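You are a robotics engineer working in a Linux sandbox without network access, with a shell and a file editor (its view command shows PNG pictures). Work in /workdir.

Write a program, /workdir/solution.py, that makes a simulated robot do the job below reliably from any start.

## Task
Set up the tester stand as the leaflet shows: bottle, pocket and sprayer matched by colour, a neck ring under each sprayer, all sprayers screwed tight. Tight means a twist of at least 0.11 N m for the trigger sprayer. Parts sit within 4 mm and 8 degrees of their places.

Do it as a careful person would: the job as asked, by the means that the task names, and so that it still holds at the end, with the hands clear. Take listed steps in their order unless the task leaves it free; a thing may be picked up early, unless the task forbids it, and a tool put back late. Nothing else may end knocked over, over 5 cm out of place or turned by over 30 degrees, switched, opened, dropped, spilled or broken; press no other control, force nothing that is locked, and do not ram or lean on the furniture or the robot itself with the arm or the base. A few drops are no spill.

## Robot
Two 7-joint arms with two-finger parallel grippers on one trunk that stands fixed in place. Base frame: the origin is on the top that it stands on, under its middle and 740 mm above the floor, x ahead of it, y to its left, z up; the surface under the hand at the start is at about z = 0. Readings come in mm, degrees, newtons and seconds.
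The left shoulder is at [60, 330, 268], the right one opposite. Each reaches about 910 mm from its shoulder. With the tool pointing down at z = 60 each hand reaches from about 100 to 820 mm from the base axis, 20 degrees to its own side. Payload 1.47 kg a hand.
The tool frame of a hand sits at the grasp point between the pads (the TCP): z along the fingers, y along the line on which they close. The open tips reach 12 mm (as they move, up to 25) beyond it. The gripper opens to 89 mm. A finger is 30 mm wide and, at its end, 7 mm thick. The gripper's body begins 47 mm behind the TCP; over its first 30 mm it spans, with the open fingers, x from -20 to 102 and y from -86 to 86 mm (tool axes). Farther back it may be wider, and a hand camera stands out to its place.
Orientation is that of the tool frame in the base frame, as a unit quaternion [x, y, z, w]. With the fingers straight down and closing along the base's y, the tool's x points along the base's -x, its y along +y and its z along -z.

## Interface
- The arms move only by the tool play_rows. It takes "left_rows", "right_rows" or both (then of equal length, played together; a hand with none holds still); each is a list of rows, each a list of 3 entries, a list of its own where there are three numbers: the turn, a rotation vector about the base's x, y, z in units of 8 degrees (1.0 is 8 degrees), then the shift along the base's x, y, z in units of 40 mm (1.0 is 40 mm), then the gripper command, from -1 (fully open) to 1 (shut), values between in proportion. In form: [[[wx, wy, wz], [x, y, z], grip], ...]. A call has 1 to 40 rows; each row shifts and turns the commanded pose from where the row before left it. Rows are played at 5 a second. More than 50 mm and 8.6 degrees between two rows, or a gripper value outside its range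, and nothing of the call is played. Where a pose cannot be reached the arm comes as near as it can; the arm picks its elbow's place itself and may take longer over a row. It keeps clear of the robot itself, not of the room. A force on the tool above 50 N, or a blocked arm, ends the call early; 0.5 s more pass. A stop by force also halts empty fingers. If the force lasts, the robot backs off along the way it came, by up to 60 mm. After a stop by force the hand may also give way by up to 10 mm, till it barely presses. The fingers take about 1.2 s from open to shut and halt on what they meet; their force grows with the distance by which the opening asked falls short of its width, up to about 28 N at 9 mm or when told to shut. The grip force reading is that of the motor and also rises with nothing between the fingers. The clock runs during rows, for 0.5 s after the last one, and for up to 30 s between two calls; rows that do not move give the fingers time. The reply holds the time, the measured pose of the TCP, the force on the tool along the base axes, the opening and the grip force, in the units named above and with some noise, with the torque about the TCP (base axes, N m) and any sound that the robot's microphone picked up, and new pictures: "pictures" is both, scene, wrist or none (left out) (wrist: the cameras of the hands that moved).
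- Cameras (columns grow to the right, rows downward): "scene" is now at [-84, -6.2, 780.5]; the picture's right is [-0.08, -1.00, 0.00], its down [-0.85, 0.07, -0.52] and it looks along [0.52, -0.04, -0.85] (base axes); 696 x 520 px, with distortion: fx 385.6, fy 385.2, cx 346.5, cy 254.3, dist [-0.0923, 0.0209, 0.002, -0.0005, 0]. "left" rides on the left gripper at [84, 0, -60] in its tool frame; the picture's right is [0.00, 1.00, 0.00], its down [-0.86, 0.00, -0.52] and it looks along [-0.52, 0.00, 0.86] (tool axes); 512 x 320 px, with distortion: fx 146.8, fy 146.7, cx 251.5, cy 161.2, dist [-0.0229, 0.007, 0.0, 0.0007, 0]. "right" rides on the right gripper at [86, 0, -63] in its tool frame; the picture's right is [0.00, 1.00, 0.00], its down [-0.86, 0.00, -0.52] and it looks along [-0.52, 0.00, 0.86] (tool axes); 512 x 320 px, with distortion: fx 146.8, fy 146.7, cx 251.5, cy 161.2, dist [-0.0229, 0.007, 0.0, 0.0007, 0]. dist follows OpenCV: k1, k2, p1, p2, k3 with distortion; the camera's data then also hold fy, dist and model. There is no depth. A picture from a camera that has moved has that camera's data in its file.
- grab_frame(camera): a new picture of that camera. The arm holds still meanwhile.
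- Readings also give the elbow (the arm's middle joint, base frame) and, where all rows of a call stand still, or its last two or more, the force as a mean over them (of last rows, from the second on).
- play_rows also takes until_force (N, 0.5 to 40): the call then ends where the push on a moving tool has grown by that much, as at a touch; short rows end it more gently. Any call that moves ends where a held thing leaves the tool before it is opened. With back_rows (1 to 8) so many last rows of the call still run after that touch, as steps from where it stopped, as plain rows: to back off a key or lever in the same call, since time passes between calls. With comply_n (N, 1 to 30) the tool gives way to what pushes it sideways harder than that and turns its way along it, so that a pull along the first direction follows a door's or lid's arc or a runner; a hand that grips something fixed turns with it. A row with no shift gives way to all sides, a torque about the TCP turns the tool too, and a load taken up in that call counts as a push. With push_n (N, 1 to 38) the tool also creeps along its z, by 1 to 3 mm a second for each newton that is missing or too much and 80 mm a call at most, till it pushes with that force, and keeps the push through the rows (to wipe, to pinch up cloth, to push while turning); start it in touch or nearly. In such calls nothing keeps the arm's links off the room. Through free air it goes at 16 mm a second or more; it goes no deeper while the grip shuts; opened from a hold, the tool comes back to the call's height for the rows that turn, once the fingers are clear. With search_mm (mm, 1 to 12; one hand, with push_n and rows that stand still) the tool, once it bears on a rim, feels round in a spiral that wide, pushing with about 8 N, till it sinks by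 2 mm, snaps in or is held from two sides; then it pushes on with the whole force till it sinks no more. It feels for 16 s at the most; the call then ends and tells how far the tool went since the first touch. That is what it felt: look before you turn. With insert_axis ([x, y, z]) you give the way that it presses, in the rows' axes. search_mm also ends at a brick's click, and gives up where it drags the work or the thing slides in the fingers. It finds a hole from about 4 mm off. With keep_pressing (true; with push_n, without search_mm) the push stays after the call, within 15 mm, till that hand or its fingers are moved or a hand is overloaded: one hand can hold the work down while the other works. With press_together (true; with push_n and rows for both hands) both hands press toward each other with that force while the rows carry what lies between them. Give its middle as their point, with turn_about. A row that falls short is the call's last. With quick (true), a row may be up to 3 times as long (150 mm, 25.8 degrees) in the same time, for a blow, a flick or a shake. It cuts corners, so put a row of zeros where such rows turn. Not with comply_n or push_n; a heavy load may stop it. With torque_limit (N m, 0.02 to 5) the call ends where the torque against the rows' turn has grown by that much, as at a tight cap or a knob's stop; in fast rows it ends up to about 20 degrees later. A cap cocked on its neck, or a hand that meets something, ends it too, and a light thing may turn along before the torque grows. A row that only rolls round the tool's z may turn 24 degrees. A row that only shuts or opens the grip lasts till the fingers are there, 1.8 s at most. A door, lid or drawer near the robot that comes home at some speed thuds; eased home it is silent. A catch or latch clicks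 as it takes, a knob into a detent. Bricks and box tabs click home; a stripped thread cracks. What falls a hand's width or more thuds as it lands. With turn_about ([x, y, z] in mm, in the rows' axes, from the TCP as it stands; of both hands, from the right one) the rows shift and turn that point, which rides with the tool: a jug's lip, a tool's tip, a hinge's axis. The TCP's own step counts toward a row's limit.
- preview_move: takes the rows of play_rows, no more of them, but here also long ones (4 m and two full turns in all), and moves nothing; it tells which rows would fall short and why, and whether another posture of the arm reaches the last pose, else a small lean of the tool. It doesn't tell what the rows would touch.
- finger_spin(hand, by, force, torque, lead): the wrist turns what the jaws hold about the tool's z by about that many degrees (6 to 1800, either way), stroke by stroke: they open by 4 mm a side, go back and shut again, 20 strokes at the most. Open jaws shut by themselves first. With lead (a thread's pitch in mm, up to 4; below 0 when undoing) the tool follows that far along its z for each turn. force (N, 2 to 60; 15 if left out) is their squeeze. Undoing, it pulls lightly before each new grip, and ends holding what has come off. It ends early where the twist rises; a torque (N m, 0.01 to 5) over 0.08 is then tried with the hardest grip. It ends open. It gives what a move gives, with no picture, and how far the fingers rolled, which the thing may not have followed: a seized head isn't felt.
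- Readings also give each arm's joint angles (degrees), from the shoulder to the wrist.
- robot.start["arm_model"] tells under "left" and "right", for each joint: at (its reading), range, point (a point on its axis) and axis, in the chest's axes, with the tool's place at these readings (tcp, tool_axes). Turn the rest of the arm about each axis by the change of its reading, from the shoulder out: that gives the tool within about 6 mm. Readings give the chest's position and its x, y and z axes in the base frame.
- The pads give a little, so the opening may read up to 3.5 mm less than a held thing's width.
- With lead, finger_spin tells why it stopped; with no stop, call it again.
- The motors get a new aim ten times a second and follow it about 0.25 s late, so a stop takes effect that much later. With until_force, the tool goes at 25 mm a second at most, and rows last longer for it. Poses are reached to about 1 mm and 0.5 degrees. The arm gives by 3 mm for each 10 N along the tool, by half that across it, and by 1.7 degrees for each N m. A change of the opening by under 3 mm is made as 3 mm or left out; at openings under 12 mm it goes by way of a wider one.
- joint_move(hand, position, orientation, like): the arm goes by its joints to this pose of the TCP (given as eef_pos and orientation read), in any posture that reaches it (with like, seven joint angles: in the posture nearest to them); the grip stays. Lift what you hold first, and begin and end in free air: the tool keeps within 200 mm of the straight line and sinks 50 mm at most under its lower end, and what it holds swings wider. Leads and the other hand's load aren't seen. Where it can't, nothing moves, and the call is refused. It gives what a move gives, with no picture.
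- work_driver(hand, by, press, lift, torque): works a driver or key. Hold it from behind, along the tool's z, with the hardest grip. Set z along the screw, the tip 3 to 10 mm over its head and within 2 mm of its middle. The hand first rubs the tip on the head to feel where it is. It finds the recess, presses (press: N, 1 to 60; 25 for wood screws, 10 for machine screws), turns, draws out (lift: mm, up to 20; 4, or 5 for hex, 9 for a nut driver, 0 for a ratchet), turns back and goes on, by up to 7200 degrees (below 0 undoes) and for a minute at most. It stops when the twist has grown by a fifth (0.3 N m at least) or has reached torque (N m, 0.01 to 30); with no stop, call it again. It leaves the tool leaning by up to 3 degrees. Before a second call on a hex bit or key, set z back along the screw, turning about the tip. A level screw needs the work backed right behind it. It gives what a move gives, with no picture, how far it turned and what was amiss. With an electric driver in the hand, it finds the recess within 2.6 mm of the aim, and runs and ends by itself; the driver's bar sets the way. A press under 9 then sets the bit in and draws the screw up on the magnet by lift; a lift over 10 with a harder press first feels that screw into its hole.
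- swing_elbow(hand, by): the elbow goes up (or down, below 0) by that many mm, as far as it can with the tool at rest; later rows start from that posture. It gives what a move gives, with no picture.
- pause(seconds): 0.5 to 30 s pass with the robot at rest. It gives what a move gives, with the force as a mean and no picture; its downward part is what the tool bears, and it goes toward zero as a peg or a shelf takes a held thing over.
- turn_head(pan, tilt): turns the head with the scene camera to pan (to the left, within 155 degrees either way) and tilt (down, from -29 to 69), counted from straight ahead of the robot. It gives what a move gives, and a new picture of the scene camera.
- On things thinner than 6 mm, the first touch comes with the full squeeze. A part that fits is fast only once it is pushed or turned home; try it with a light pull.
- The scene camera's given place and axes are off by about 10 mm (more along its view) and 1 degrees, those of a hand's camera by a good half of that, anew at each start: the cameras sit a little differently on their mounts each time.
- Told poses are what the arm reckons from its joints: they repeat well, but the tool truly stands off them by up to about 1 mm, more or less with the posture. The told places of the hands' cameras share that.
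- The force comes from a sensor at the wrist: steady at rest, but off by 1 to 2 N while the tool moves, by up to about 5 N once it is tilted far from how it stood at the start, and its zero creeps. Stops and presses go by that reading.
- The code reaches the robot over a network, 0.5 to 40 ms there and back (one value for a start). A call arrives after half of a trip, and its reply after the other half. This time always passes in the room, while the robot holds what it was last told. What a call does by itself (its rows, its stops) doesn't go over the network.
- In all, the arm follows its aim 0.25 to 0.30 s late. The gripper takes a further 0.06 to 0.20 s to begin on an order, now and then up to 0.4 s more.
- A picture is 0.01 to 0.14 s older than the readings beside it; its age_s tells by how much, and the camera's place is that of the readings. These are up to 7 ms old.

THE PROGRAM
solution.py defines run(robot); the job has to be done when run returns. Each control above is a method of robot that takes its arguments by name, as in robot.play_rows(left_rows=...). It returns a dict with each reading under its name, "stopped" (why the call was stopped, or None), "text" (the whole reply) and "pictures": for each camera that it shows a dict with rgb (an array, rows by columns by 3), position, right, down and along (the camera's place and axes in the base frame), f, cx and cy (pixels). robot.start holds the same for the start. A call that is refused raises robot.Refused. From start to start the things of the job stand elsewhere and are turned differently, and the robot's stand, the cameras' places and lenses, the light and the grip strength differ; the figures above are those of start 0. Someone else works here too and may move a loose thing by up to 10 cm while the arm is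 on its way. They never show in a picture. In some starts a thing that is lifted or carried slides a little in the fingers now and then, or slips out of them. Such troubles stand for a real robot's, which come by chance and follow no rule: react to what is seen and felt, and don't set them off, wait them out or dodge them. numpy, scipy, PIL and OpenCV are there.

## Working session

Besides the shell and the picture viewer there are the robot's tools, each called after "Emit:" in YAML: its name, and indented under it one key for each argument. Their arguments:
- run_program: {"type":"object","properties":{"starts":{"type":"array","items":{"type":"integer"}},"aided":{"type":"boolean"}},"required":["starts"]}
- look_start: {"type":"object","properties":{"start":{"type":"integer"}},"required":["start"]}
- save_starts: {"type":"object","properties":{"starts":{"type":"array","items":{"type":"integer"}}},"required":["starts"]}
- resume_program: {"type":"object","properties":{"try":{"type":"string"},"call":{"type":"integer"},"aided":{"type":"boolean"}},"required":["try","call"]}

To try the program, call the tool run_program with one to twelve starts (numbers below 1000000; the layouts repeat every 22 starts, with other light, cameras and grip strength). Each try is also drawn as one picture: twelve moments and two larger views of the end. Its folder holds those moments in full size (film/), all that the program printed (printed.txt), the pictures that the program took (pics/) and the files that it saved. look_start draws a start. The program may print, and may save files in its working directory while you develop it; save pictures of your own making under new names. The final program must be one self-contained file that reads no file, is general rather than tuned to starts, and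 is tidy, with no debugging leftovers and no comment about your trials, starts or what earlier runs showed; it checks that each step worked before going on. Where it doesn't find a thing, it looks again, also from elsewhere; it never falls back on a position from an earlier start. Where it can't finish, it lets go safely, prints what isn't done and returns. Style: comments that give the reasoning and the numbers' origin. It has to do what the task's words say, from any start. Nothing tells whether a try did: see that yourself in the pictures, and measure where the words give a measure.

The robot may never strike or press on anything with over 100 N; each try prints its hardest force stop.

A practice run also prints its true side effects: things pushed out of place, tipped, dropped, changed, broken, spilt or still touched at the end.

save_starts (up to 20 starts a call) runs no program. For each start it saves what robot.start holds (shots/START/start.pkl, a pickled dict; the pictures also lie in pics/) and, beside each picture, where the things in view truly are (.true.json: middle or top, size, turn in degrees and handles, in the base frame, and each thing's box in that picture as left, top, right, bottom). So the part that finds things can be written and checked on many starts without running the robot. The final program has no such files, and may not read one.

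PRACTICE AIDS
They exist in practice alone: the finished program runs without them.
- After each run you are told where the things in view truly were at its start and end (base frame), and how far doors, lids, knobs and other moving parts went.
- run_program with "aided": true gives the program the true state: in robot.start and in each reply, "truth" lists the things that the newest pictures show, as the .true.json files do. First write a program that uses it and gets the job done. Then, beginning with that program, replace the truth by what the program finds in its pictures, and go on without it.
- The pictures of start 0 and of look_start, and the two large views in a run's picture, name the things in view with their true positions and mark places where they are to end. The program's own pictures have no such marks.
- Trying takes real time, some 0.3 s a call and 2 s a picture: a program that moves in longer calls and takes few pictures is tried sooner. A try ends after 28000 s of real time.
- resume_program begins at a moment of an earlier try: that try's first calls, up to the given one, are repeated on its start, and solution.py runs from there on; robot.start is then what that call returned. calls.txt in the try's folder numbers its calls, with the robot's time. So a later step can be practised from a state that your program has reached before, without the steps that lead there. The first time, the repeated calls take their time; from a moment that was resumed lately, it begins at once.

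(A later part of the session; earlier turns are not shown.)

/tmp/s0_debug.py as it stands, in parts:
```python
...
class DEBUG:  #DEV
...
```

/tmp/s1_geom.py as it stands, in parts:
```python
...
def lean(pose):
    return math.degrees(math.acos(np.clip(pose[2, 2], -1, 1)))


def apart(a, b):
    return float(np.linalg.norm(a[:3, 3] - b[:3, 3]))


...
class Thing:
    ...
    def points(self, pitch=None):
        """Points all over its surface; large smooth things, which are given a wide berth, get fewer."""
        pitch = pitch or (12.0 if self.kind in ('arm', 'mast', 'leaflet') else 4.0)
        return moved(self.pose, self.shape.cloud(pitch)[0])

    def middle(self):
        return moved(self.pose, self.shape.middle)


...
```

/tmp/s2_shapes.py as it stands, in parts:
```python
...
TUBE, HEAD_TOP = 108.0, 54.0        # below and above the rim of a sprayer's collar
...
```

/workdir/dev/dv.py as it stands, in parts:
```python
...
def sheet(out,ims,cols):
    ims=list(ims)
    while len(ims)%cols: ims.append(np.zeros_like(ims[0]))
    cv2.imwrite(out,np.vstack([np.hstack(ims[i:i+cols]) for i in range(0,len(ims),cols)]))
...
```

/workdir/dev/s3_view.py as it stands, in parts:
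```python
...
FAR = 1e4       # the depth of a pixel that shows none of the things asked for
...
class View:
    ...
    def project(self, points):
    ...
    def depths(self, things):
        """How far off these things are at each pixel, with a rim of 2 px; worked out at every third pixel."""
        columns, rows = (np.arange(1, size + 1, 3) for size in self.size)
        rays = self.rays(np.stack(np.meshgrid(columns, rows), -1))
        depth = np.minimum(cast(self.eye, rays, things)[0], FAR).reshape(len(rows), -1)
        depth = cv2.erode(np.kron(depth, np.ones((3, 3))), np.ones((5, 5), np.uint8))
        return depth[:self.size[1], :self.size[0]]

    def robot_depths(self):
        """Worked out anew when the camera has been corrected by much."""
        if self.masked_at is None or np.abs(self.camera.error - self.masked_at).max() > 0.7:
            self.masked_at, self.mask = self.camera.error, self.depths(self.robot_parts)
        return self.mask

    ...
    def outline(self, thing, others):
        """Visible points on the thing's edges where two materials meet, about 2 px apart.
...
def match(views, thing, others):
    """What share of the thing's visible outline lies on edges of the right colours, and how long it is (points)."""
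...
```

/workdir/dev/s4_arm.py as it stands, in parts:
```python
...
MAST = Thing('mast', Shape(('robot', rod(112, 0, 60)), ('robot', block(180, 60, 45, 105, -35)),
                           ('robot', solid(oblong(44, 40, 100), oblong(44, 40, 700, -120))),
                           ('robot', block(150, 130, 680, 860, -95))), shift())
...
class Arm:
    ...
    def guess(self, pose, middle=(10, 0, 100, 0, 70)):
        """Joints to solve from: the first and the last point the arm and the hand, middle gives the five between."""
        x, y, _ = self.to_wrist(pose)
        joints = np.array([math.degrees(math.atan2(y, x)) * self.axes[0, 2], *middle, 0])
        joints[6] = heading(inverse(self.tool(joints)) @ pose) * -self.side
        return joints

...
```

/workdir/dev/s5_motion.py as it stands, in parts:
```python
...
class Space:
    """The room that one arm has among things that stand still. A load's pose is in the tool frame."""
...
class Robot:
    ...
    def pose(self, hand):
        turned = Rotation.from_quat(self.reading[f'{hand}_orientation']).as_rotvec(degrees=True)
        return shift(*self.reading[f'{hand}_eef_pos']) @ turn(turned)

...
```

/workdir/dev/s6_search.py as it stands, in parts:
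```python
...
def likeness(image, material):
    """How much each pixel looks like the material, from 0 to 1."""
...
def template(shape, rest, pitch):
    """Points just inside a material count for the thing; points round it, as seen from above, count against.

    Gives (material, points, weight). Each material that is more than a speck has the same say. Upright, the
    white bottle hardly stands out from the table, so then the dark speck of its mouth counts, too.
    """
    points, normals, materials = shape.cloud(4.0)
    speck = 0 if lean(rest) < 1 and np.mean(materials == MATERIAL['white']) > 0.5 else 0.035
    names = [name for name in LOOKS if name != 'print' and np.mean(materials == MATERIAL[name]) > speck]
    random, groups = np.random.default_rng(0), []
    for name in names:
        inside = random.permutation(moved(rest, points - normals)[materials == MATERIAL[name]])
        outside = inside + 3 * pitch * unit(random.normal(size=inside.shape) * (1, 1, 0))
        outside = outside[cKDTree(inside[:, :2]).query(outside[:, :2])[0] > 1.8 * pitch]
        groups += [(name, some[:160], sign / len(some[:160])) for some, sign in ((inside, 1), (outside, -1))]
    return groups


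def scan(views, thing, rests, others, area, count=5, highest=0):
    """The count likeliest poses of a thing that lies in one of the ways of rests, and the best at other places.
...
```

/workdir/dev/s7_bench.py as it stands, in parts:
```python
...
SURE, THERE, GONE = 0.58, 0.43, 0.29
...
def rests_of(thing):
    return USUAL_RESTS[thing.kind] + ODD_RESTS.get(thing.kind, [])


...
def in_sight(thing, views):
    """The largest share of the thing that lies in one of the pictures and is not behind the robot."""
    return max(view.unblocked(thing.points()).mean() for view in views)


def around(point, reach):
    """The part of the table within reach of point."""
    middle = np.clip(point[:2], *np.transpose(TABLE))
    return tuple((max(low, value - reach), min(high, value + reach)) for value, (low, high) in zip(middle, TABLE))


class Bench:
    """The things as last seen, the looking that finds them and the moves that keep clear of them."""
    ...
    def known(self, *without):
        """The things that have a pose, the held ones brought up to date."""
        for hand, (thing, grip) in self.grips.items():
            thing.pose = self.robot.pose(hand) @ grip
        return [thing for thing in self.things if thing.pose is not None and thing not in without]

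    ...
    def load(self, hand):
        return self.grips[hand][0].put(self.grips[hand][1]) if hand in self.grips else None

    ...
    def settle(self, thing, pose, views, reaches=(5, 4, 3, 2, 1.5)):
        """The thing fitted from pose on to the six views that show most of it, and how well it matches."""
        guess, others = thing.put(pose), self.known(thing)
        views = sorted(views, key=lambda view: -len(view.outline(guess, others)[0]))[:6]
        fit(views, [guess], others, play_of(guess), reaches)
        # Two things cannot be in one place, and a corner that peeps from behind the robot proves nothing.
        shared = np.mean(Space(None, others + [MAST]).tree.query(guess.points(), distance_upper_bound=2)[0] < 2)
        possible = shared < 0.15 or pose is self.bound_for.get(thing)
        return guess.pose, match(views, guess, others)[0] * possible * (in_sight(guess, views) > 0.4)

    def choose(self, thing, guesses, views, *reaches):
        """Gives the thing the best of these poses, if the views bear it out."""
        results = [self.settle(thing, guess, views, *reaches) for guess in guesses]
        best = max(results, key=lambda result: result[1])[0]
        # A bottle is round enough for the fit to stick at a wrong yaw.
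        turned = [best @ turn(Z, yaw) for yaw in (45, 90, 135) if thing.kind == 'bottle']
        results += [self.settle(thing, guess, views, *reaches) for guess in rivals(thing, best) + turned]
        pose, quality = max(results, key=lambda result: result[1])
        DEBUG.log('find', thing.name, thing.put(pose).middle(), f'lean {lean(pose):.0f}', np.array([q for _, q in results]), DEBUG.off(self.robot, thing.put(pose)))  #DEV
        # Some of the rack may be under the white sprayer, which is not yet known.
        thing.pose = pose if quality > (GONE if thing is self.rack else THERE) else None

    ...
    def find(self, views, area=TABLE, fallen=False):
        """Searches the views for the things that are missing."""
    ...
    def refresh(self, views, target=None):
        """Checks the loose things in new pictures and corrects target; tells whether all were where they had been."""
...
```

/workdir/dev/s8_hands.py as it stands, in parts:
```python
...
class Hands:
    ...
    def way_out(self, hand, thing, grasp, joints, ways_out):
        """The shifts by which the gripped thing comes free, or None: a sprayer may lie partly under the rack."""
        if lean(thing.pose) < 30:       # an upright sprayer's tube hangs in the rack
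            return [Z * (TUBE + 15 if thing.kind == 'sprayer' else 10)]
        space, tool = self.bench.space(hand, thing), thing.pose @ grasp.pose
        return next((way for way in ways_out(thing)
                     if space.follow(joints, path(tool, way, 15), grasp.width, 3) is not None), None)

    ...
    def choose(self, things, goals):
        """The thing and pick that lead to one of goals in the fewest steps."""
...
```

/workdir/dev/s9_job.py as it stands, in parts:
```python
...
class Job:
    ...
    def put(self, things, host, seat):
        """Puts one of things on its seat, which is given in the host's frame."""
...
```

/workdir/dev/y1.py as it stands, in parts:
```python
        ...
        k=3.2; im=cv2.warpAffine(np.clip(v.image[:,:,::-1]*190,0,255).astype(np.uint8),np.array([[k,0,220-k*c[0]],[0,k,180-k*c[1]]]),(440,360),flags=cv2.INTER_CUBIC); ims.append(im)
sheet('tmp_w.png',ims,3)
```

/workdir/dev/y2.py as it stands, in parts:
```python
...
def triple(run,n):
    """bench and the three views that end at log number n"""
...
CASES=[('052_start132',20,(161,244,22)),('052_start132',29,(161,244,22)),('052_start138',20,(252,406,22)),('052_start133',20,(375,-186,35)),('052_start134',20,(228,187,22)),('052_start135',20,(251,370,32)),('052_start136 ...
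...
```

```bash
cd /workdir/dev; cat > y4.py <<'EOF'
from y2 import *
ims=[]
for run,n,c in (CASES[0],CASES[5],CASES[6]):
    r,b,V,T=triple(run,n); x=b.bottles['white']; c=np.array(c,float); x.pose=None
    G=scan(V,x,rests_of(x),b.known(),around(c+30,350),10)
    print([np.round(x.put(g).middle()).tolist()+[round(lean(g))] for g in G])
    for v in V:
        im=np.clip(v.image[:,:,::-1]*190,0,255).astype(np.uint8); free=np.minimum(v.depths(b.known()),v.robot_depths())==FAR
        l=likeness(v.image,'white')*free; im=(im*0.8).astype(np.uint8); im[...,2]=np.maximum(im[...,2],l*255); im[...,1]=im[...,1]*(1-0.7*l); im[~free]=im[~free]//2
        for i,g in enumerate(G):
            p=v.project(x.put(g).middle()); cv2.putText(im,str(i),(int(p[0]),int(p[1])),0,0.4,(0,255,255),1)
        ims.append(im)
sheet('tmp_w.png',ims,3)
EOF
export OMP_NUM_THREADS=1 OPENBLAS_NUM_THREADS=1; python y4.py
```

```text
[[316.0, 252.0, 80.0, 0], [316.0, 252.0, 80.0, 0], [396.0, 280.0, 80.0, 0], [396.0, 280.0, 80.0, 0], [400.0, 284.0, 80.0, 0], [316.0, 252.0, 80.0, 0], [400.0, 284.0, 80.0, 0], [396.0, 280.0, 80.0, 0], [124.0, 568.0, 80.0, 0], [160.0, 244.0, 22.0, 90], [0.0, 376.0, 80.0, 0], [348.0, 500.0, 80.0, 0], [-88.0, 76.0, 80.0, 0]]
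[[91.0, 390.0, 80.0, 0], [87.0, 402.0, 80.0, 0], [83.0, 402.0, 80.0, 0], [91.0, 390.0, 80.0, 0], [87.0, 398.0, 80.0, 0], [87.0, 398.0, 80.0, 0], [499.0, 162.0, 80.0, 0], [495.0, 158.0, 80.0, 0], [159.0, 570.0, 80.0, 0], [495.0, 158.0, 80.0, 0], [83.0, 670.0, 80.0, 0], [375.0, 150.0, 80.0, 0], [339.0, 502.0, 80.0, 0]]
[[404.0, 416.0, 80.0, 0], [276.0, 404.0, 80.0, 0], [276.0, 404.0, 80.0, 0], [296.0, 340.0, 80.0, 0], [404.0, 416.0, 80.0, 0], [-60.0, 368.0, 80.0, 0], [-60.0, 368.0, 80.0, 0], [400.0, 412.0, 80.0, 0], [300.0, 412.0, 80.0, 0], [-60.0, 452.0, 80.0, 0], [224.0, 792.0, 80.0, 0], [196.0, 652.0, 80.0, 0], [312.0, 656.0, 80.0, 0]]
```

View /workdir/dev/tmp_w.png

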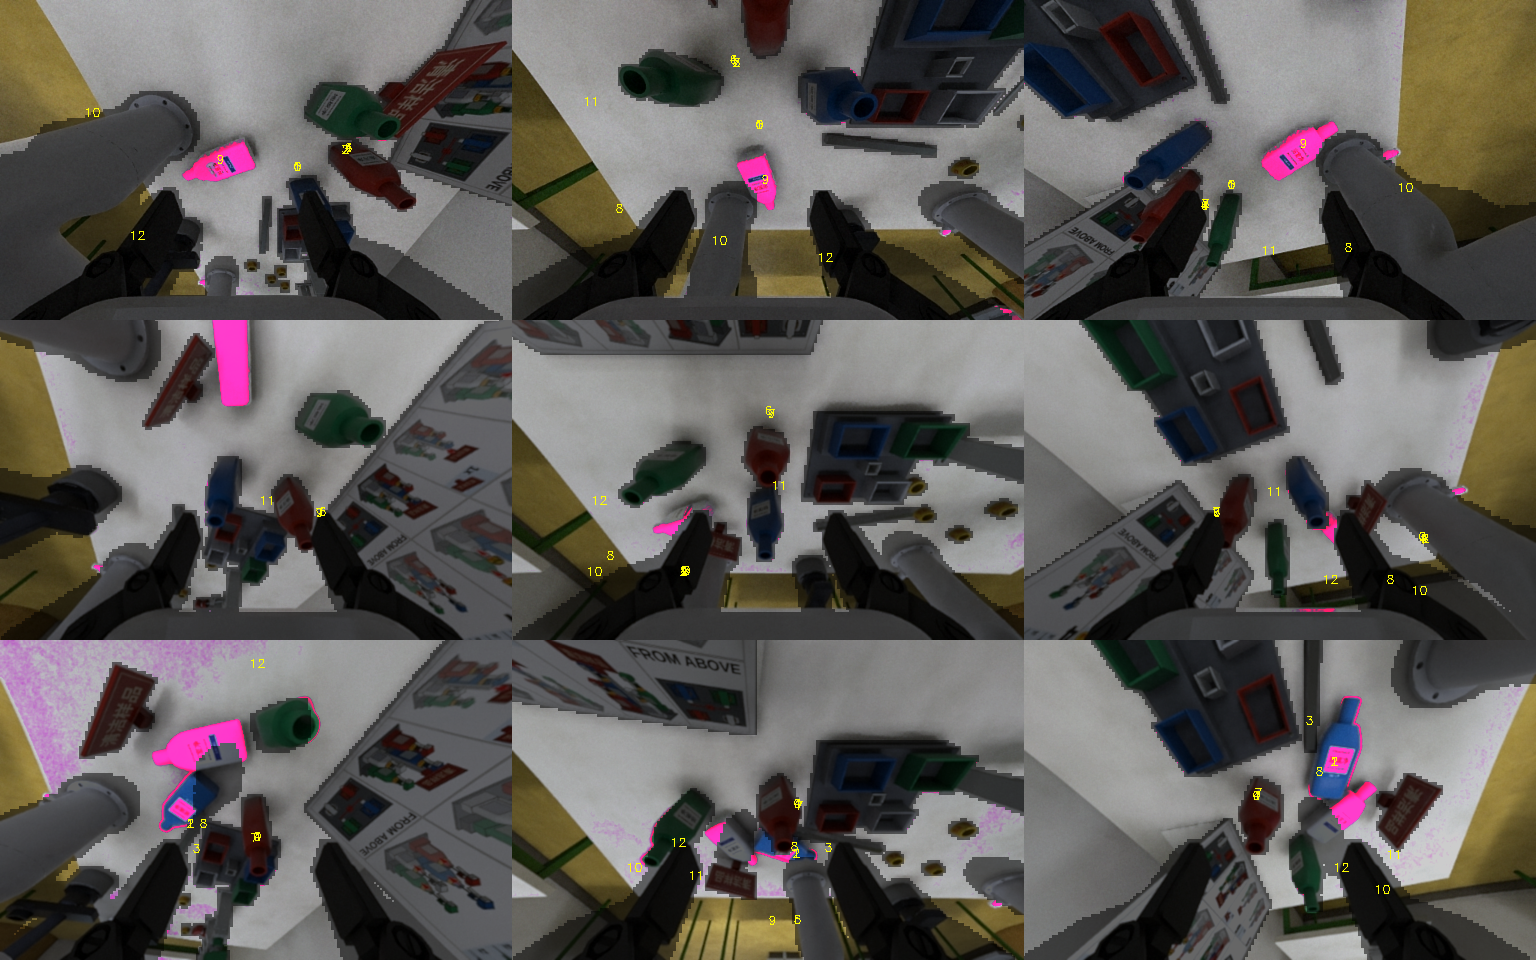

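```bash
cd /workdir/dev; python - <<'EOF'
p='s6_search.py'; t=open(p).read()
old="""        groups += [(name, some[:160], sign / len(some[:160])) for some, sign in ((inside, 1), (outside, -1))]
"""
new="""        for some, sign in ((inside[:160], 1), (outside[:160], -1)):
            groups.append((name, some, sign / len(some) / len(names)))
"""
assert old in t; open(p,'w').write(t.replace(old,new))
EOF
cat > y3.py <<'EOF'
from y2 import *
L=[]; DEBUG.log=lambda *a:L.append(a)
for run,n,c in CASES:
    r,b,V,T=triple(run,n); x=b.bottles['white']; c=np.array(c,float); t0=time.time(); x.pose=None; L.clear(); DEBUG.truth=T
    b.refresh(V); b.find(V,around(c+30,350),fallen=True)
    for l in L:
        if l[0]=='find': print(run,n,l[1],l[2],np.round(l[4]*100).astype(int),l[5],'%.0fs'%(time.time()-t0),flush=True)
EOF
export OMP_NUM_THREADS=1 OPENBLAS_NUM_THREADS=1; python y3.py
```

```text
052_start132 20 white bottle [161.  244.3  21.7] [82 82 45 47 44 37 35 46 43 63 11 21  5 65 54 69] off [-0.   0.3 -0.3] 4s
052_start132 29 white bottle [160.9 244.3  21.5] [80 80 42 40 34 32 74 38 32 63  5 12 15 68 61 64] off [-0.1  0.3 -0.5] 4s
052_start138 20 red bottle [369.5 323.7  79.8] [71 71 28 59 28 72 24 72  7  9  7  3  1 25 53 57 58] off [-0.5 -0.3 -0.2] 8s
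052_start138 20 white bottle [251.4 405.9  22.6] [82 82 54 51 46 33 33 44 48 82 25  1  9 64 63 69] off [-0.6 -0.1  0.6] 8s
052_start133 20 white bottle [ 374.9 -187.    34.1] [80 81 43 31 23 32 30 37 32 27 26 17  9 59 53 58] off [-0.1 -1.  -0.9] 6s
052_start133 20 ring [ 336.3 -273.9    8.9] [45 30 40 35 45 47 51 47 49 16 17  0  0 20] off [ 5.3 -7.9 -0.1] 6s
052_start134 20 white bottle [227.8 187.   21.3] [74 74 74 41 47 47 49 34 41 33  0 16  5 63 55 61] off [-0.2 -0.  -0.7] 7s
052_start134 20 sign [111.   94.   10.5] [18 13 12 19 10 11 18 16 13 16  0  0  0  6] off [-17.  -14.  -34.5] 7s
052_start135 20 white bottle [251.6 370.4  31.5] [82 81 81 43 45 42 41 10 81 10  9  2  0 42 49 54] off [ 0.6  0.4 -0.5] 4s
052_start136 20 blue bottle [249.6 407.7  22.3] [82 41 81 81 35 41 33 32  9 27  6  0  0  0 57 54 71] off [-0.4 -0.3  0.3] 7s
052_start136 20 white bottle [259.5 535.2  22.7] [77 77 77 77 33 48 28 30 50 26  0 10  8 55 55 66] off [-0.5 -0.8  0.7] 7s
052_start137 20 white bottle [332.6 377.1  32.1] [80 80 35 33 80 45 79 33 44 28 12  3 10 48 49 59] off [-0.4  1.1  0.1] 5s
```

```bash
cd /workdir/dev; cat > y5.py <<'EOF'
import re,glob,pickle,numpy as np
for run in sorted(glob.glob('/workdir/runs/052_*')):
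    t=open(run+'/log.txt').read(); t=re.sub(r'\n(?!\[ *\d+ +\d+s\])',' ',t)
    for l in t.split('\n'):
        m=re.match(r'\[ *(\d+) .*?\] find (.*?) \[(.*?)\] lean (\d+) \[(.*?)\](.*)',l)
        if not m: continue
        n=int(m[1]); q=max(map(float,m[5].split())); p=np.array(list(map(float,m[3].split())))
        if q<=0.43 or n<16: continue
        T=[]
        for k in range(max(n-4,0),n+3):
            for f in glob.glob(f'{run}/snap{k:03d}*'): T+=pickle.load(open(f,'rb'))['truth']
        d=[np.linalg.norm(p-t['centre']) for t in T if m[2].split()[-1] in t['name']]
        if not d or min(d)>6: print(run[-3:],n,m[2],p.round(),'lean',m[4],'q',q,'off',round(min(d)) if d else None)
EOF
python y5.py | awk '{k=$1$3$4; c[k]++; if (c[k]<=7) print}'; cd ..; echo; grep -E "^\[(29[6-9]|30[0-4]) " runs/052_start137/log.txt | cut -c1-200; echo; grep -E "^\[28[0-4] " runs/052_start135/log.txt | cut -c1-200; echo; grep -E "^\[23[5-9] " runs/052_start136/log.txt | cut -c1-200 | tail -22
```

```text
132 32 white bottle [346. -90.  88.] lean 0 q 0.49 off 240
132 48 white bottle [347. -77.  88.] lean 0 q 0.45 off 228
132 64 white bottle [345. -92.  88.] lean 0 q 0.47 off 243
132 80 white bottle [346. -91.  88.] lean 0 q 0.51 off 242
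132 96 white bottle [347. -76.  88.] lean 0 q 0.45 off 227
132 113 white bottle [346. -71.  88.] lean 0 q 0.49 off 222
132 145 white bottle [346. -82.  88.] lean 0 q 0.53 off 232
133 20 ring [ 332. -278.   18.] lean 100 q 0.47 off 15
134 27 white bottle [265. 198.  43.] lean 72 q 0.47 off 44
134 31 white bottle [268. 199.  42.] lean 74 q 0.49 off 46
134 35 white bottle [265. 199.  41.] lean 73 q 0.5 off 43
134 39 white bottle [266. 199.  40.] lean 74 q 0.49 off 43
134 56 white bottle [ 413. -218.  256.] lean 85 q 0.46 off 503
134 57 white bottle [350. -39.  88.] lean 0 q 0.52 off 265
134 67 white bottle [ 429. -209.  251.] lean 79 q 0.5 off 497
134 147 ring [ 293. -277.    9.] lean 179 q 0.67 off None
134 147 ring [ 198. -261.    9.] lean 0 q 0.72 off None
134 158 ring [ 199. -343.    9.] lean 0 q 0.83 off None
135 20 white bottle [258. 356. 117.] lean 28 q 0.54 off 87
135 21 white bottle [334. -66.  88.] lean 0 q 0.44 off 230
135 37 white bottle [348. -67.  88.] lean 0 q 0.64 off 233
135 53 white bottle [349. -60.  88.] lean 0 q 0.62 off 226
135 69 white bottle [349. -57.  88.] lean 0 q 0.63 off 223
135 89 white bottle [350. -55.  88.] lean 0 q 0.59 off 221
135 105 white bottle [349. -50.  88.] lean 0 q 0.58 off 216
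136 26 white bottle [342. 189.  88.] lean 0 q 0.49 off 246
136 36 white bottle [344. 200.  88.] lean 0 q 0.44 off 237
136 62 white bottle [333. 188.  88.] lean 0 q 0.48 off 244
136 78 white bottle [333. 185.  88.] lean 0 q 0.57 off 247
136 89 white bottle [341. 189.  88.] lean 0 q 0.44 off 246
136 99 white bottle [344. 195.  88.] lean 0 q 0.45 off 242
136 109 white bottle [341. 187.  88.] lean 0 q 0.5 off 248
136 216 green bottle [453. 193. 118.] lean 0 q 0.44 off 162
137 26 white bottle [428.   5.  25.] lean 86 q 0.49 off 208
137 44 white bottle [428.   3.  25.] lean 87 q 0.52 off 208
137 54 white bottle [427.   0.  26.] lean 87 q 0.54 off 210
137 64 white bottle [427.   1.  27.] lean 87 q 0.56 off 209
137 74 white bottle [427.  -1.  27.] lean 87 q 0.5 off 211
137 85 white bottle [427.  -1.  27.] lean 87 q 0.52 off 211
137 95 white bottle [427.  -2.  27.] lean 88 q 0.53 off 212
138 29 white bottle [385.  50.  21.] lean 93 q 0.52 off 263
138 45 white bottle [379.  52.  21.] lean 93 q 0.52 off 152
138 71 white bottle [378.  52.  21.] lean 94 q 0.64 off 102

[296 7370s] placed ring [-0.74  0.12  0.01] [ 0.03 -0.01 -0.01] 0.83 off [-0.1  1.   0. ] t 3698.90
[296 7374s] pick white sprayer right [ 429.5 -219.9  176.3] tilt 0 48 0.00 [ 17. -12.   0. 139.   0.  53.  17.]
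[297 7380s]   see white sprayer [ 0.96  0.55 -0.  ] 0.68 off [ 0.1  0.8 -0.5]
[297 7386s]   gripped white sprayer 25.90 [ 0.4 -2.1  0.2] [0.2  0.15 0.85]
[297 7393s] FORCED DROP white sprayer [ 430.4 -219.6  270.5] 14.00
[297 7393s] TROUBLE the white sprayer tight on its bottle - the white sprayer did not come free t 3722.20
[298 7397s]   dropped [ 430.4 -219.6  270.5] [([410.0, -306.0, 18.0], 94), ([422.0, -160.0, 96.0], 0), ([400.0, -443.0, 18.0], 94), ([428.0, -221.0, 101.0], 25)]
[301 7409s] find white sprayer [ 418.5 -223.    95.5] lean 0 [0.21 0.21 0.19 0.17 0.22 0.16 0.   0.  ] off [-9.5 -2.  -5.5]
[301 7414s] find white sprayer [ 424.5 -220.1  189.7] lean 3 [0.06 0.05 0.07 0.05 0.06 0.09 0.07 0.07 0.07 0.18 0.16 0.06 0.22 0.25] off [-3.5  0.9 88.7]
[301 7454s] find white sprayer [ 429.5 -220.3  102.9] lean 28 [0.24 0.5  0.39 0.22 0.31 0.48 0.38 0.34 0.23 0.66 0.34 0.36 0.2  0.23
[301 7462s] pick white sprayer right [ 476.6 -222.6   54.4] tilt 58 26.20 6.58 [ 26.  51.   0.  80. -19. 104.  11.]
[302 7486s]   see white sprayer [-3.3 -1.7 -0.1] 0.56 off [-1.8 -1.   1.8]
[302 7492s]   gripped white sprayer 4.30 [-2.  -0.2  0.4] [ 0.77  2.1  -0.77]
[302 7499s] TROUBLE the white sprayer tight on its bottle - the white sprayer did not come free t 3790.80
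[303 7506s] pick white sprayer right [ 398.2 -209.   178. ] tilt 27 38 0.00 [ 27. -29.   0. 159. -35.  36.  64.]
[304 7515s]   see white sprayer [-1.98  2.04 -0.06] 0.53 off [-4.6  2.1  1.3]
[304 7520s] TROUBLE the white sprayer tight on its bottle - the right hand touched something on its way to the white sprayer t 3812.60

[281 7407s] find white bottle [ 337.7 -100.6   30.5] lean 92 [0.12 0.15 0.22 0.13 0.13 0.16 0.17 0.09 0.19 0.21 0.43 0.24 0.35 0.37
[281 7411s] pick red bottle left [443.4 159.6 153.9] tilt 0 46 0.00 [ 24.  -4.   0. 134.  -0.  50.  -4.]
[282 7424s]   see red bottle [-0.16 -0.28 -0.  ] 0.71 off [ 0.2  0.3 -0.3]
[282 7431s]   gripped red bottle 22.40 [-0.9  0.2  1.1] [ 0.24  0.12 -0.71]
[282 7433s]   no way left [341.6   8.8 206.9]
[282 7434s]   back off left [ 0.  0. 70.] 0.07
[282 7440s]   no way left [341.6   8.8 206.9]
[282 7440s]   back off left [-26.3 -48.6  43. ] 0.27
[282 7446s]   no way left [341.6   8.8 206.9]
[282 7447s]   back off left [-43.4 -29.2  46.6] 0.07
[282 7454s]   no way left [341.6   8.8 206.9]
[282 7455s]   back off left [-17.9 -37.6  56.3] 0.00
[282 7462s] TROUBLE the red bottle in its pocket - the left hand has no free way to where it is needed t 3473.20
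[283 7469s] set down red bottle [140. -80.  -0.] lean 0
[283 7475s] FORCED DROP red bottle [181.2 -68.8 345.7] 11.50
[283 7475s]   no way left [341.6   8.8 206.9]
[283 7475s]   back off left [  9.4 -39.3  57.1] 0.09
[283 7478s]   no way left [341.6   8.8 206.9]
[283 7479s]   back off left [-0.4  0.2 70. ] 0.02
[283 7482s]   no way left [341.6   8.8 206.9]
[283 7482s]   back off left [-67.5   9.5  15.9] 0.57
[283 7485s]   no way left [341.6   8.8 206.9]
[283 7485s]   back off left [23.9 33.8 56.4] 0.05
[283 7488s] TROUBLE the red bottle in its pocket - the left hand has no free way to where it is needed t 3500.00
[284 7491s]   dropped [147.  -64.2 544.9] [([302.0, 161.0, 80.0], 0), ([415.0, 324.0, 80.0], 0), ([156.0, -181.0, 22.0], 90), ([251.0, 370.0, 32.0], 90)]

[235 6421s]   see white bottle [ 1.56  1.13 -0.12] 0.34 off [12.5  1.9 -0.9]
[235 6424s] find green bottle [456.8 177.6 117.8] lean 0 [0.   0.   0.   0.   0.   0.   0.   0.   0.   0.   0.1  0.04 0.01 0.04
[235 6465s] find green bottle [180.2 431.6  80.6] lean 177 [0. 0. 0. 0. 0. 0. 0. 0. 0. 0. 0. 0. 0. 0. 0. 0. 0. 0. 0. 0. 0. 0. 0. 0.
[235 6465s] TROUBLE the green bottle in its pocket - the green bottle was not found t 2783.50
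[236 6493s] pick blue bottle left [214.7 337.6  29.2] tilt 55 46 2.33 [ 81.  40.   0. 156. 136. -43.  11.]
[236 6502s]   balked, by rows left [186.2 278.3 210.3]
[237 6509s]   see blue bottle [ 0.14 -0.3  -0.35] 0.73 off [-0.2 -0.6 -0. ]
[237 6510s]   see white bottle [-1.8 -3.6 -0.3] 0.33 off [ 9.1 -2.9 -1. ]
[237 6510s]   short left [200.5 306.1  53.4] [188.5 282.3  71.5] [ 55.   34.6  31.3 152.2 137.3 -63.7  15.8] time: 2841.5
[237 6511s] TROUBLE the blue bottle in its pocket - the left hand fell short t 2841.50
[238 6521s] pick blue bottle left [215.3 337.2  29.3] tilt 55 46 2.33 [ 80.  39.   0. 156. 136. -43.  11.]
[239 6528s]   see blue bottle [ 0.23  0.1  -0.23] 0.75 off [ 0.  -0.5 -0.2]
[239 6528s]   see white bottle [-1.  -3.6 -0.2] 0.34 off [ 9.9 -2.9 -1. ]
[239 6529s]   short left [201.  306.   52.8] [189.4 283.1  71. ] [ 54.6  34.7  31.  152.1 137.3 -63.7  15.6] time: 2855.9
[239 6529s] TROUBLE the blue bottle in its pocket - the left hand fell short t 2855.90
```

```bash
cd /workdir/dev; cat reg.py | head -40; cat regs.py | head -30; python - <<'EOF'
p='s7_bench.py'; t=open(p).read()
old=t[t.index("        # Two things cannot be in one place, and a corner"):t.index("    def choose(self, thing, guesses")]
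new='''        quality, length = match(views, guess, others)
        DEBUG.ratio = length / max(match(views, guess, [])[1], 1)  #DEV
        if pose is self.bound_for.get(thing):       # an empty pocket looks a little like a full one
            possible = apart(pose, guess.pose) < 6 and quality > SURE
        else:       # two things cannot be in one place
            touching = Space(None, others + [MAST]).tree.query(guess.points(), distance_upper_bound=2)[0] < 2
            possible = touching.mean() < 0.15
        # A corner that peeps from behind the robot or from under another thing proves nothing.
        plain = in_sight(guess, views) > 0.4 and length > 0.25 * match(views, guess, [])[1]
        return guess.pose, quality * possible * plain

'''
open(p,'w').write(t.replace(old,new))
p='s8_hands.py'; t=open(p).read()
old="""        if lean(thing.pose) < 30:       # an upright sprayer's tube hangs in the rack
            return [Z * (TUBE + 15 if thing.kind == 'sprayer' else 10)]
"""
new="""        if thing.kind == 'sprayer' and lean(thing.pose) < 40:       # its tube is in a hole, aslant if it fell back
            return [thing.pose[:3, 2] * (TUBE + 15)] if grasp.pose[2, 3] > 0 else None
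        if lean(thing.pose) < 30:
            return [Z * 10]
"""
assert old in t; open(p,'w').write(t.replace(old,new))
EOF
```

```text
from dv import *
import sys
out=[]
for run in sys.argv[2:]:
    log=open(f'/workdir/runs/{run}/log.txt').read().split('\n')
    for l in log:
        m=re.match(r'\[\s*(\d+)\s+\d+s\]\s+(see|held) ([a-z ]+?) \[(.*)',l)
        if not m: continue
        n,what,name=int(m.group(1)),m.group(2),m.group(3)
        try: r,b,v=state(run,n)
        except Exception as e: continue
        if v.cam=='scene': continue
        if what=='held':
            if not b.grips: continue
            t=next(iter(b.grips.values()))[0]; b.known(); play=IN_HAND
        else:
            if not glob.glob(f'/workdir/runs/{run}/snap{n-1:03d}*pick*'): continue
            c=[t for t in b.known(*b.fixed) if t.name==name]
            if not c: continue
            t=min(c,key=lambda t:np.linalg.norm(t.middle()-moved(r.pose(v.cam),Z*80)))
            if np.linalg.norm(t.middle()-moved(r.pose(v.cam),Z*80))>130: continue
            play=np.minimum(play_of(t),(5,5,.7,1.5,1.5,.4 if t.kind=='bottle' else 5))
        res=[]
        for soft in (0,1):
            DEBUG.soft=soft; u=t.put(t.pose); fit([v],[u],b.known(t),play,(5,4,3,2,1.5) if what=='see' else (3,2,1.5,1.5),frame=None if what=='see' else r.pose(v.cam)@shift(z=10))
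            tr=[np.array(x['centre']) for x in DEBUG.truth if t.kind in x['name']]
            res+=[match([v],u,b.known(t))[0],min((np.linalg.norm(u.middle()-p) for p in tr),default=np.nan)]
        out.append((run,n,what,t.name,*res))
pickle.dump(out,open(sys.argv[1],'wb'))
# the survey's search again, offline: regs.py RUN...
from dv import *
import sys,json,os
DEBUG.save=False
def rep(*a):
    if os.environ.get('V') and re.search(os.environ['V'],a[1]): print(a[1],a[2],a[3],np.array2string(a[4],precision=2))
    if a[0]=='find': Q.setdefault(a[1],[]).append(a[4])
DEBUG.log=rep
for run in sys.argv[1:]:
    log=open(f'/workdir/runs/{run}/log.txt').read(); n=int(re.search(r'\[\s*(\d+)[^\n]*find leaflet',log).group(1)); st=int(re.search(r'start(\d+)',run).group(1))
    r,b,_=state(run,n+1); V=[]; T={}
    for k in range(n):
        f=glob.glob(f'/workdir/runs/{run}/snap{k:03d}*')[0]; d=pickle.load(open(f,'rb')); r.reading=d['last']; cam=f.split('/')[-1].split('_')[1]
        V.append(View(d['pic'],r.cameras[cam],r.parts(*HANDS)))
        for x in d['truth']: T[x['name'],tuple(np.round(np.array(x['centre'])/3))]=x
    for t in b.things[1:]: t.pose=None
    Q={}; t0=time.time(); b.find_all(V[1:]+V[:1]); o=[]
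    for t in b.things[2:]:
        tr=[np.array(x['centre']) for x in T.values() if t.kind in x['name']]
        if t.pose is None: o.append(t.name+' MISSING')
        elif tr and (e:=min(np.linalg.norm(t.middle()-p) for p in tr))>3.5: o.append(f'{t.name} {e:.1f}')
    low=[(k,round(float(max(q.max() for q in v)),2)) for k,v in Q.items() if max(q.max() for q in v)<0.55]
    Q['rack']=Q['rack'][-1:]
    hang=[t.name for t in b.last_seen]
    print(run,'%.0fs'%(time.time()-t0),'rack',None if b.rack.pose is None else (b.rack.pose[:2,3].round(1).tolist(),round(wrap(heading(b.rack.pose),180),1)),round(float(Q['rack'][0].max()),2),'again',hang,o,low,flush=True)
```

```bash
cd /workdir/dev; cat > y6.py <<'EOF'
import s7_bench, sys
from dv import *
_s=Bench.settle; LOW=[]
def settle(self,thing,pose,views,*a):
    p,q=_s(self,thing,pose,views,*a)
    g=thing.put(p); q0=match(sorted(views,key=lambda v:-len(v.outline(g,self.known(thing))[0]))[:6],g,self.known(thing))[0] if DEBUG.ratio<0.6 else 0
    if q0>0.43: print('   low ratio',thing.name,g.middle().round(),'q %.2f->%.2f ratio %.2f'%(q0,q,DEBUG.ratio))
    return p,q
Bench.settle=settle
exec(open('regs.py').read())
EOF
export OMP_NUM_THREADS=1 OPENBLAS_NUM_THREADS=1; R=($(cd ../runs; ls -d 047_* 049_* 052_*)); echo ${#R[@]}; (timeout 570 python y6.py ${R[@]:0:11} > /tmp/a.txt 2>&1 &  timeout 570 python y6.py ${R[@]:11} > /tmp/b.txt 2>&1; wait); cat /tmp/a.txt /tmp/b.txt | uniq | cut -c1-170
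```

```text
20
   low ratio red sprayer [ 391. -482.   17.] q 0.54->0.53 ratio 0.51
047_start103 91s rack ([378.7, -400.9], -0.0) 0.6 again [] [] []
   low ratio post [499. -17.   8.] q 0.44->0.00 ratio 0.50
   low ratio blue sprayer [ 456. -395.   18.] q 0.44->0.44 ratio 0.60
047_start66 88s rack ([427.8, -349.6], 0.1) 0.55 again [] [] [('rack', 0.55)]
   low ratio red sprayer [ 393. -478.   17.] q 0.46->0.46 ratio 0.55
   low ratio white sprayer [ 441. -280.   18.] q 0.44->0.42 ratio 0.59
047_start81 89s rack ([379.6, -400.0], 0.3) 0.58 again ['ring'] [] []
047_start98 75s rack ([380.4, -249.4], -0.0) 0.55 again [] [] []
   low ratio post [500. 261.   8.] q 0.52->0.00 ratio 0.45
049_start100 74s rack ([429.9, -52.0], 0.2) 0.45 again [] [] [('rack', 0.45)]
049_start102 75s rack ([429.6, -151.8], 0.1) 0.47 again [] [] [('rack', 0.47)]
   low ratio red sprayer [ 386. -208.   16.] q 0.67->0.67 ratio 0.56
   low ratio red sprayer [ 386. -209.   17.] q 0.74->0.74 ratio 0.57
   low ratio red sprayer [ 386. -208.   17.] q 0.67->0.67 ratio 0.56
   low ratio red sprayer [ 386. -209.   17.] q 0.74->0.74 ratio 0.56
   low ratio red sprayer [ 472. -168.   17.] q 0.44->0.44 ratio 0.52
049_start97 81s rack ([429.7, -50.3], -0.0) 0.5 again [] [] [('rack', 0.5)]
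   low ratio red sprayer [ 394. -479.   18.] q 0.53->0.53 ratio 0.50
   low ratio white sprayer [ 442. -281.   17.] q 0.45->0.45 ratio 0.57
   low ratio white sprayer [ 441. -281.   18.] q 0.44->0.44 ratio 0.58
052_start125 91s rack ([379.3, -400.3], -0.1) 0.67 again [] [] []
052_start132 78s rack ([429.8, -349.3], -0.3) 0.6 again [] [] []
052_start133 93s rack ([429.7, -349.8], 0.1) 0.7 again [] [] []
052_start134 94s rack ([428.9, -249.4], -0.1) 0.63 again [] [] []
052_start135 77s rack ([429.6, -350.4], -0.1) 0.52 again [] [] [('rack', 0.52)]
```

```bash
cd /workdir; ls dev; cat dev/bd.sh; cat dev/drop.py; cat dev/build.py; wc -l dev/s*.py
```

```text
b1.py
b2.py
bd.sh
build.py
cal012.pkl
drop.py
dv.py
ed.py
ends_050.png
endsheet.py
l1.py
lg.sh
mc.py
mc2.py
mc3.py
mc4.py
mct.py
offl.py
old
reg.py
regs.py
s0_debug.py
s1_geom.py
s2_shapes.py
s3_view.py
s4_arm.py
s5_motion.py
s6_search.py
s7_bench.py
s8_hands.py
s9_job.py
show.py
sm.sh
sv.py
t10.py
t11.py
t12.py
t3.py
t4.py
t5.py
t6.py
t7.py
t8.py
t9.py
tmp_125.png
tmp_w.png
v1.py
v2.py
v3.py
w1.py
w10.py
w11.py
w12.py
w13.py
w14.py
w15.py
w16.py
w17.py
w18.py
w2.py
w3.py
w4.py
w5.py
w6.py
w7.py
w8.py
w9.py
x1.py
y1.py
y2.py
y3.py
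y4.py
y5.py
y6.py
#!/bin/bash
# debug build with forced drops; extra lines as arguments
cd /workdir/dev; python build.py; cat drop.py >> ../solution.py; for l in "$@"; do echo "$l" >> ../solution.py; done; python -c "import ast;ast.parse(open('/workdir/solution.py').read())"


# ---- practice only: lets things fall on the way, to exercise the recovery
class DROP:
    rng = None; left = None; done = set(); P = dict(bottle=1, ring=0.6, sprayer=1, post=1, sign=1); SKIP = []; FAR = dict(bottle=450, ring=400, sprayer=450, post=450, sign=450)
_play, _swing, _grip = Robot.play, Robot.swing, Hands.grip
def _grip2(self, hand, thing, grasp):
    _grip(self, hand, thing, grasp)
    cam = self.robot.controls.start['pictures']['left']['position']
    if DROP.rng is None: DROP.rng = np.random.default_rng(int(abs(np.sum(cam)) * 1000))
    DROP.left = None
    if any(math.dist(cam, s) < 0.3 for s in DROP.SKIP): return
    if thing not in DROP.done and len(self.bench.grips) == 1 and thing not in DEBUG.job.screwed:
        DROP.done.add(thing)
        if DROP.rng.random() < DROP.P[thing.kind]: DROP.left = DROP.rng.uniform(30, DROP.FAR[thing.kind])
def _dropping(self, hand, poses):
    if DROP.left is None or list(DEBUG.bench.grips) != [hand]: return None
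    last = self.pose(hand)
    for k, p in enumerate(poses):
        DROP.left -= apart(last, p); last = p
        if DROP.left < 0: break
    else: return None
    DROP.left = None
    shut, wide = (float(np.clip(1 - 2 * o / WIDE, -1, 1)) for o in (self.asked[hand], self.opening(hand) + 9))
    P = [self.pose(hand), *poses[:k + 3]]
    rows = [[(rotvec(b @ inverse(a)) / 8).tolist(), ((b - a)[:3, 3] / 40).tolist(), wide if i >= k - 1 else shut] for i, (a, b) in enumerate(itertools.pairwise(P + P[-1:] * 5))]
    for first in range(0, len(rows), 40): self.call('play_rows', **{f'{hand}_rows': rows[first:first + 40]})
    _play(self, hand, [], rest=4)
    DEBUG.log('FORCED DROP', DEBUG.bench.grips[hand][0].name, self.pose(hand)[:3, 3], self.opening(hand))
    return 'stopped (forced drop)'
def _play2(self, hand, poses, rest=2, **options):
    return _dropping(self, hand, poses) or _play(self, hand, poses, rest, **options)
def _swing2(self, hand, posture):
    arm, start = self.arms[hand], self.joints(hand)
    if DROP.left is not None:
        for count in range(2, 200):
            poses = [arm.tool(j) for j in np.linspace(start, posture, count)]
            if all(apart(a, b) < 45 and angle_between(a, b) < 8 for a, b in itertools.pairwise([self.pose(hand)] + poses[1:])): break
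        if stopped := _dropping(self, hand, poses[1:]): raise Trouble(stopped)
    _swing(self, hand, posture)
Robot.play, Robot.swing, Hands.grip = _play2, _swing2, _grip2
# usage: build.py [final | resume RUN N] -> ../solution.py   (N: log number, i.e. snap N-1)
import sys,re,os,glob,pickle,base64,numpy as np
os.chdir(os.path.dirname(os.path.abspath(__file__)))
a=sys.argv[1:]; final=a[:1]==['final']; out=[]
for m in sorted(f for f in os.listdir('.') if re.match(r's\d\w?_.*\.py',f)):
    L=[l for l in open(m).read().split('\n') if not (l.endswith('#DEV') and (final or re.match(r'from s\d',l)))]
    t='\n'.join(L).strip('\n')
    if t: out.append(t)
text='\n\n\n'.join(out)+'\n'
if a[:1]==['resume']:
    run,n=a[1],int(a[2]); d=pickle.load(open(glob.glob(f'../runs/{run}/snap{n-1:03d}*')[0],'rb')); s=d['state']; s['n']=n
    if 'start' not in s:
        st=pickle.load(open(f"../shots/{int(run.split('start')[1])%22}/start.pkl",'rb')); s['start']={k:st[k] for k in('arm_model','chest position')}
        s['asked']={h:d['last'][h+'_grip_width']-12*(h in s['grips']) for h in('left','right')}; s['rest']=np.eye(4); s['grasp']=(np.eye(4),d['last']['right_grip_width'],0,True)
    def plain(x): return x.tolist() if isinstance(x,(np.ndarray,np.generic)) else {k:plain(v) for k,v in x.items()} if isinstance(x,dict) else [plain(v) for v in x] if isinstance(x,(list,tuple)) else x
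    text+=f"\nDEBUG.saved = {base64.b64encode(pickle.dumps(plain(s)))!r}\n"
    text+=''.join(x+'\n' for x in a[3:])
    calls=[l.split() for l in open(f'../runs/{run}/calls.txt')]
    print('resume at call',[c[0] for c in calls if c[-1]=='grab_frame' and abs(float(c[1])-d['last']['time'])<0.11])
open('../solution.py','w').write(text); print(text.count('\n'),'lines')
    45 dev/s0_debug.py
   257 dev/s1_geom.py
    64 dev/s2_shapes.py
   238 dev/s3_view.py
   155 dev/s4_arm.py
   279 dev/s5_motion.py
   117 dev/s6_search.py
   397 dev/s7_bench.py
   451 dev/s8_hands.py
   348 dev/s9_job.py
    18 dev/show.py
    12 dev/sv.py
  2381 total
```

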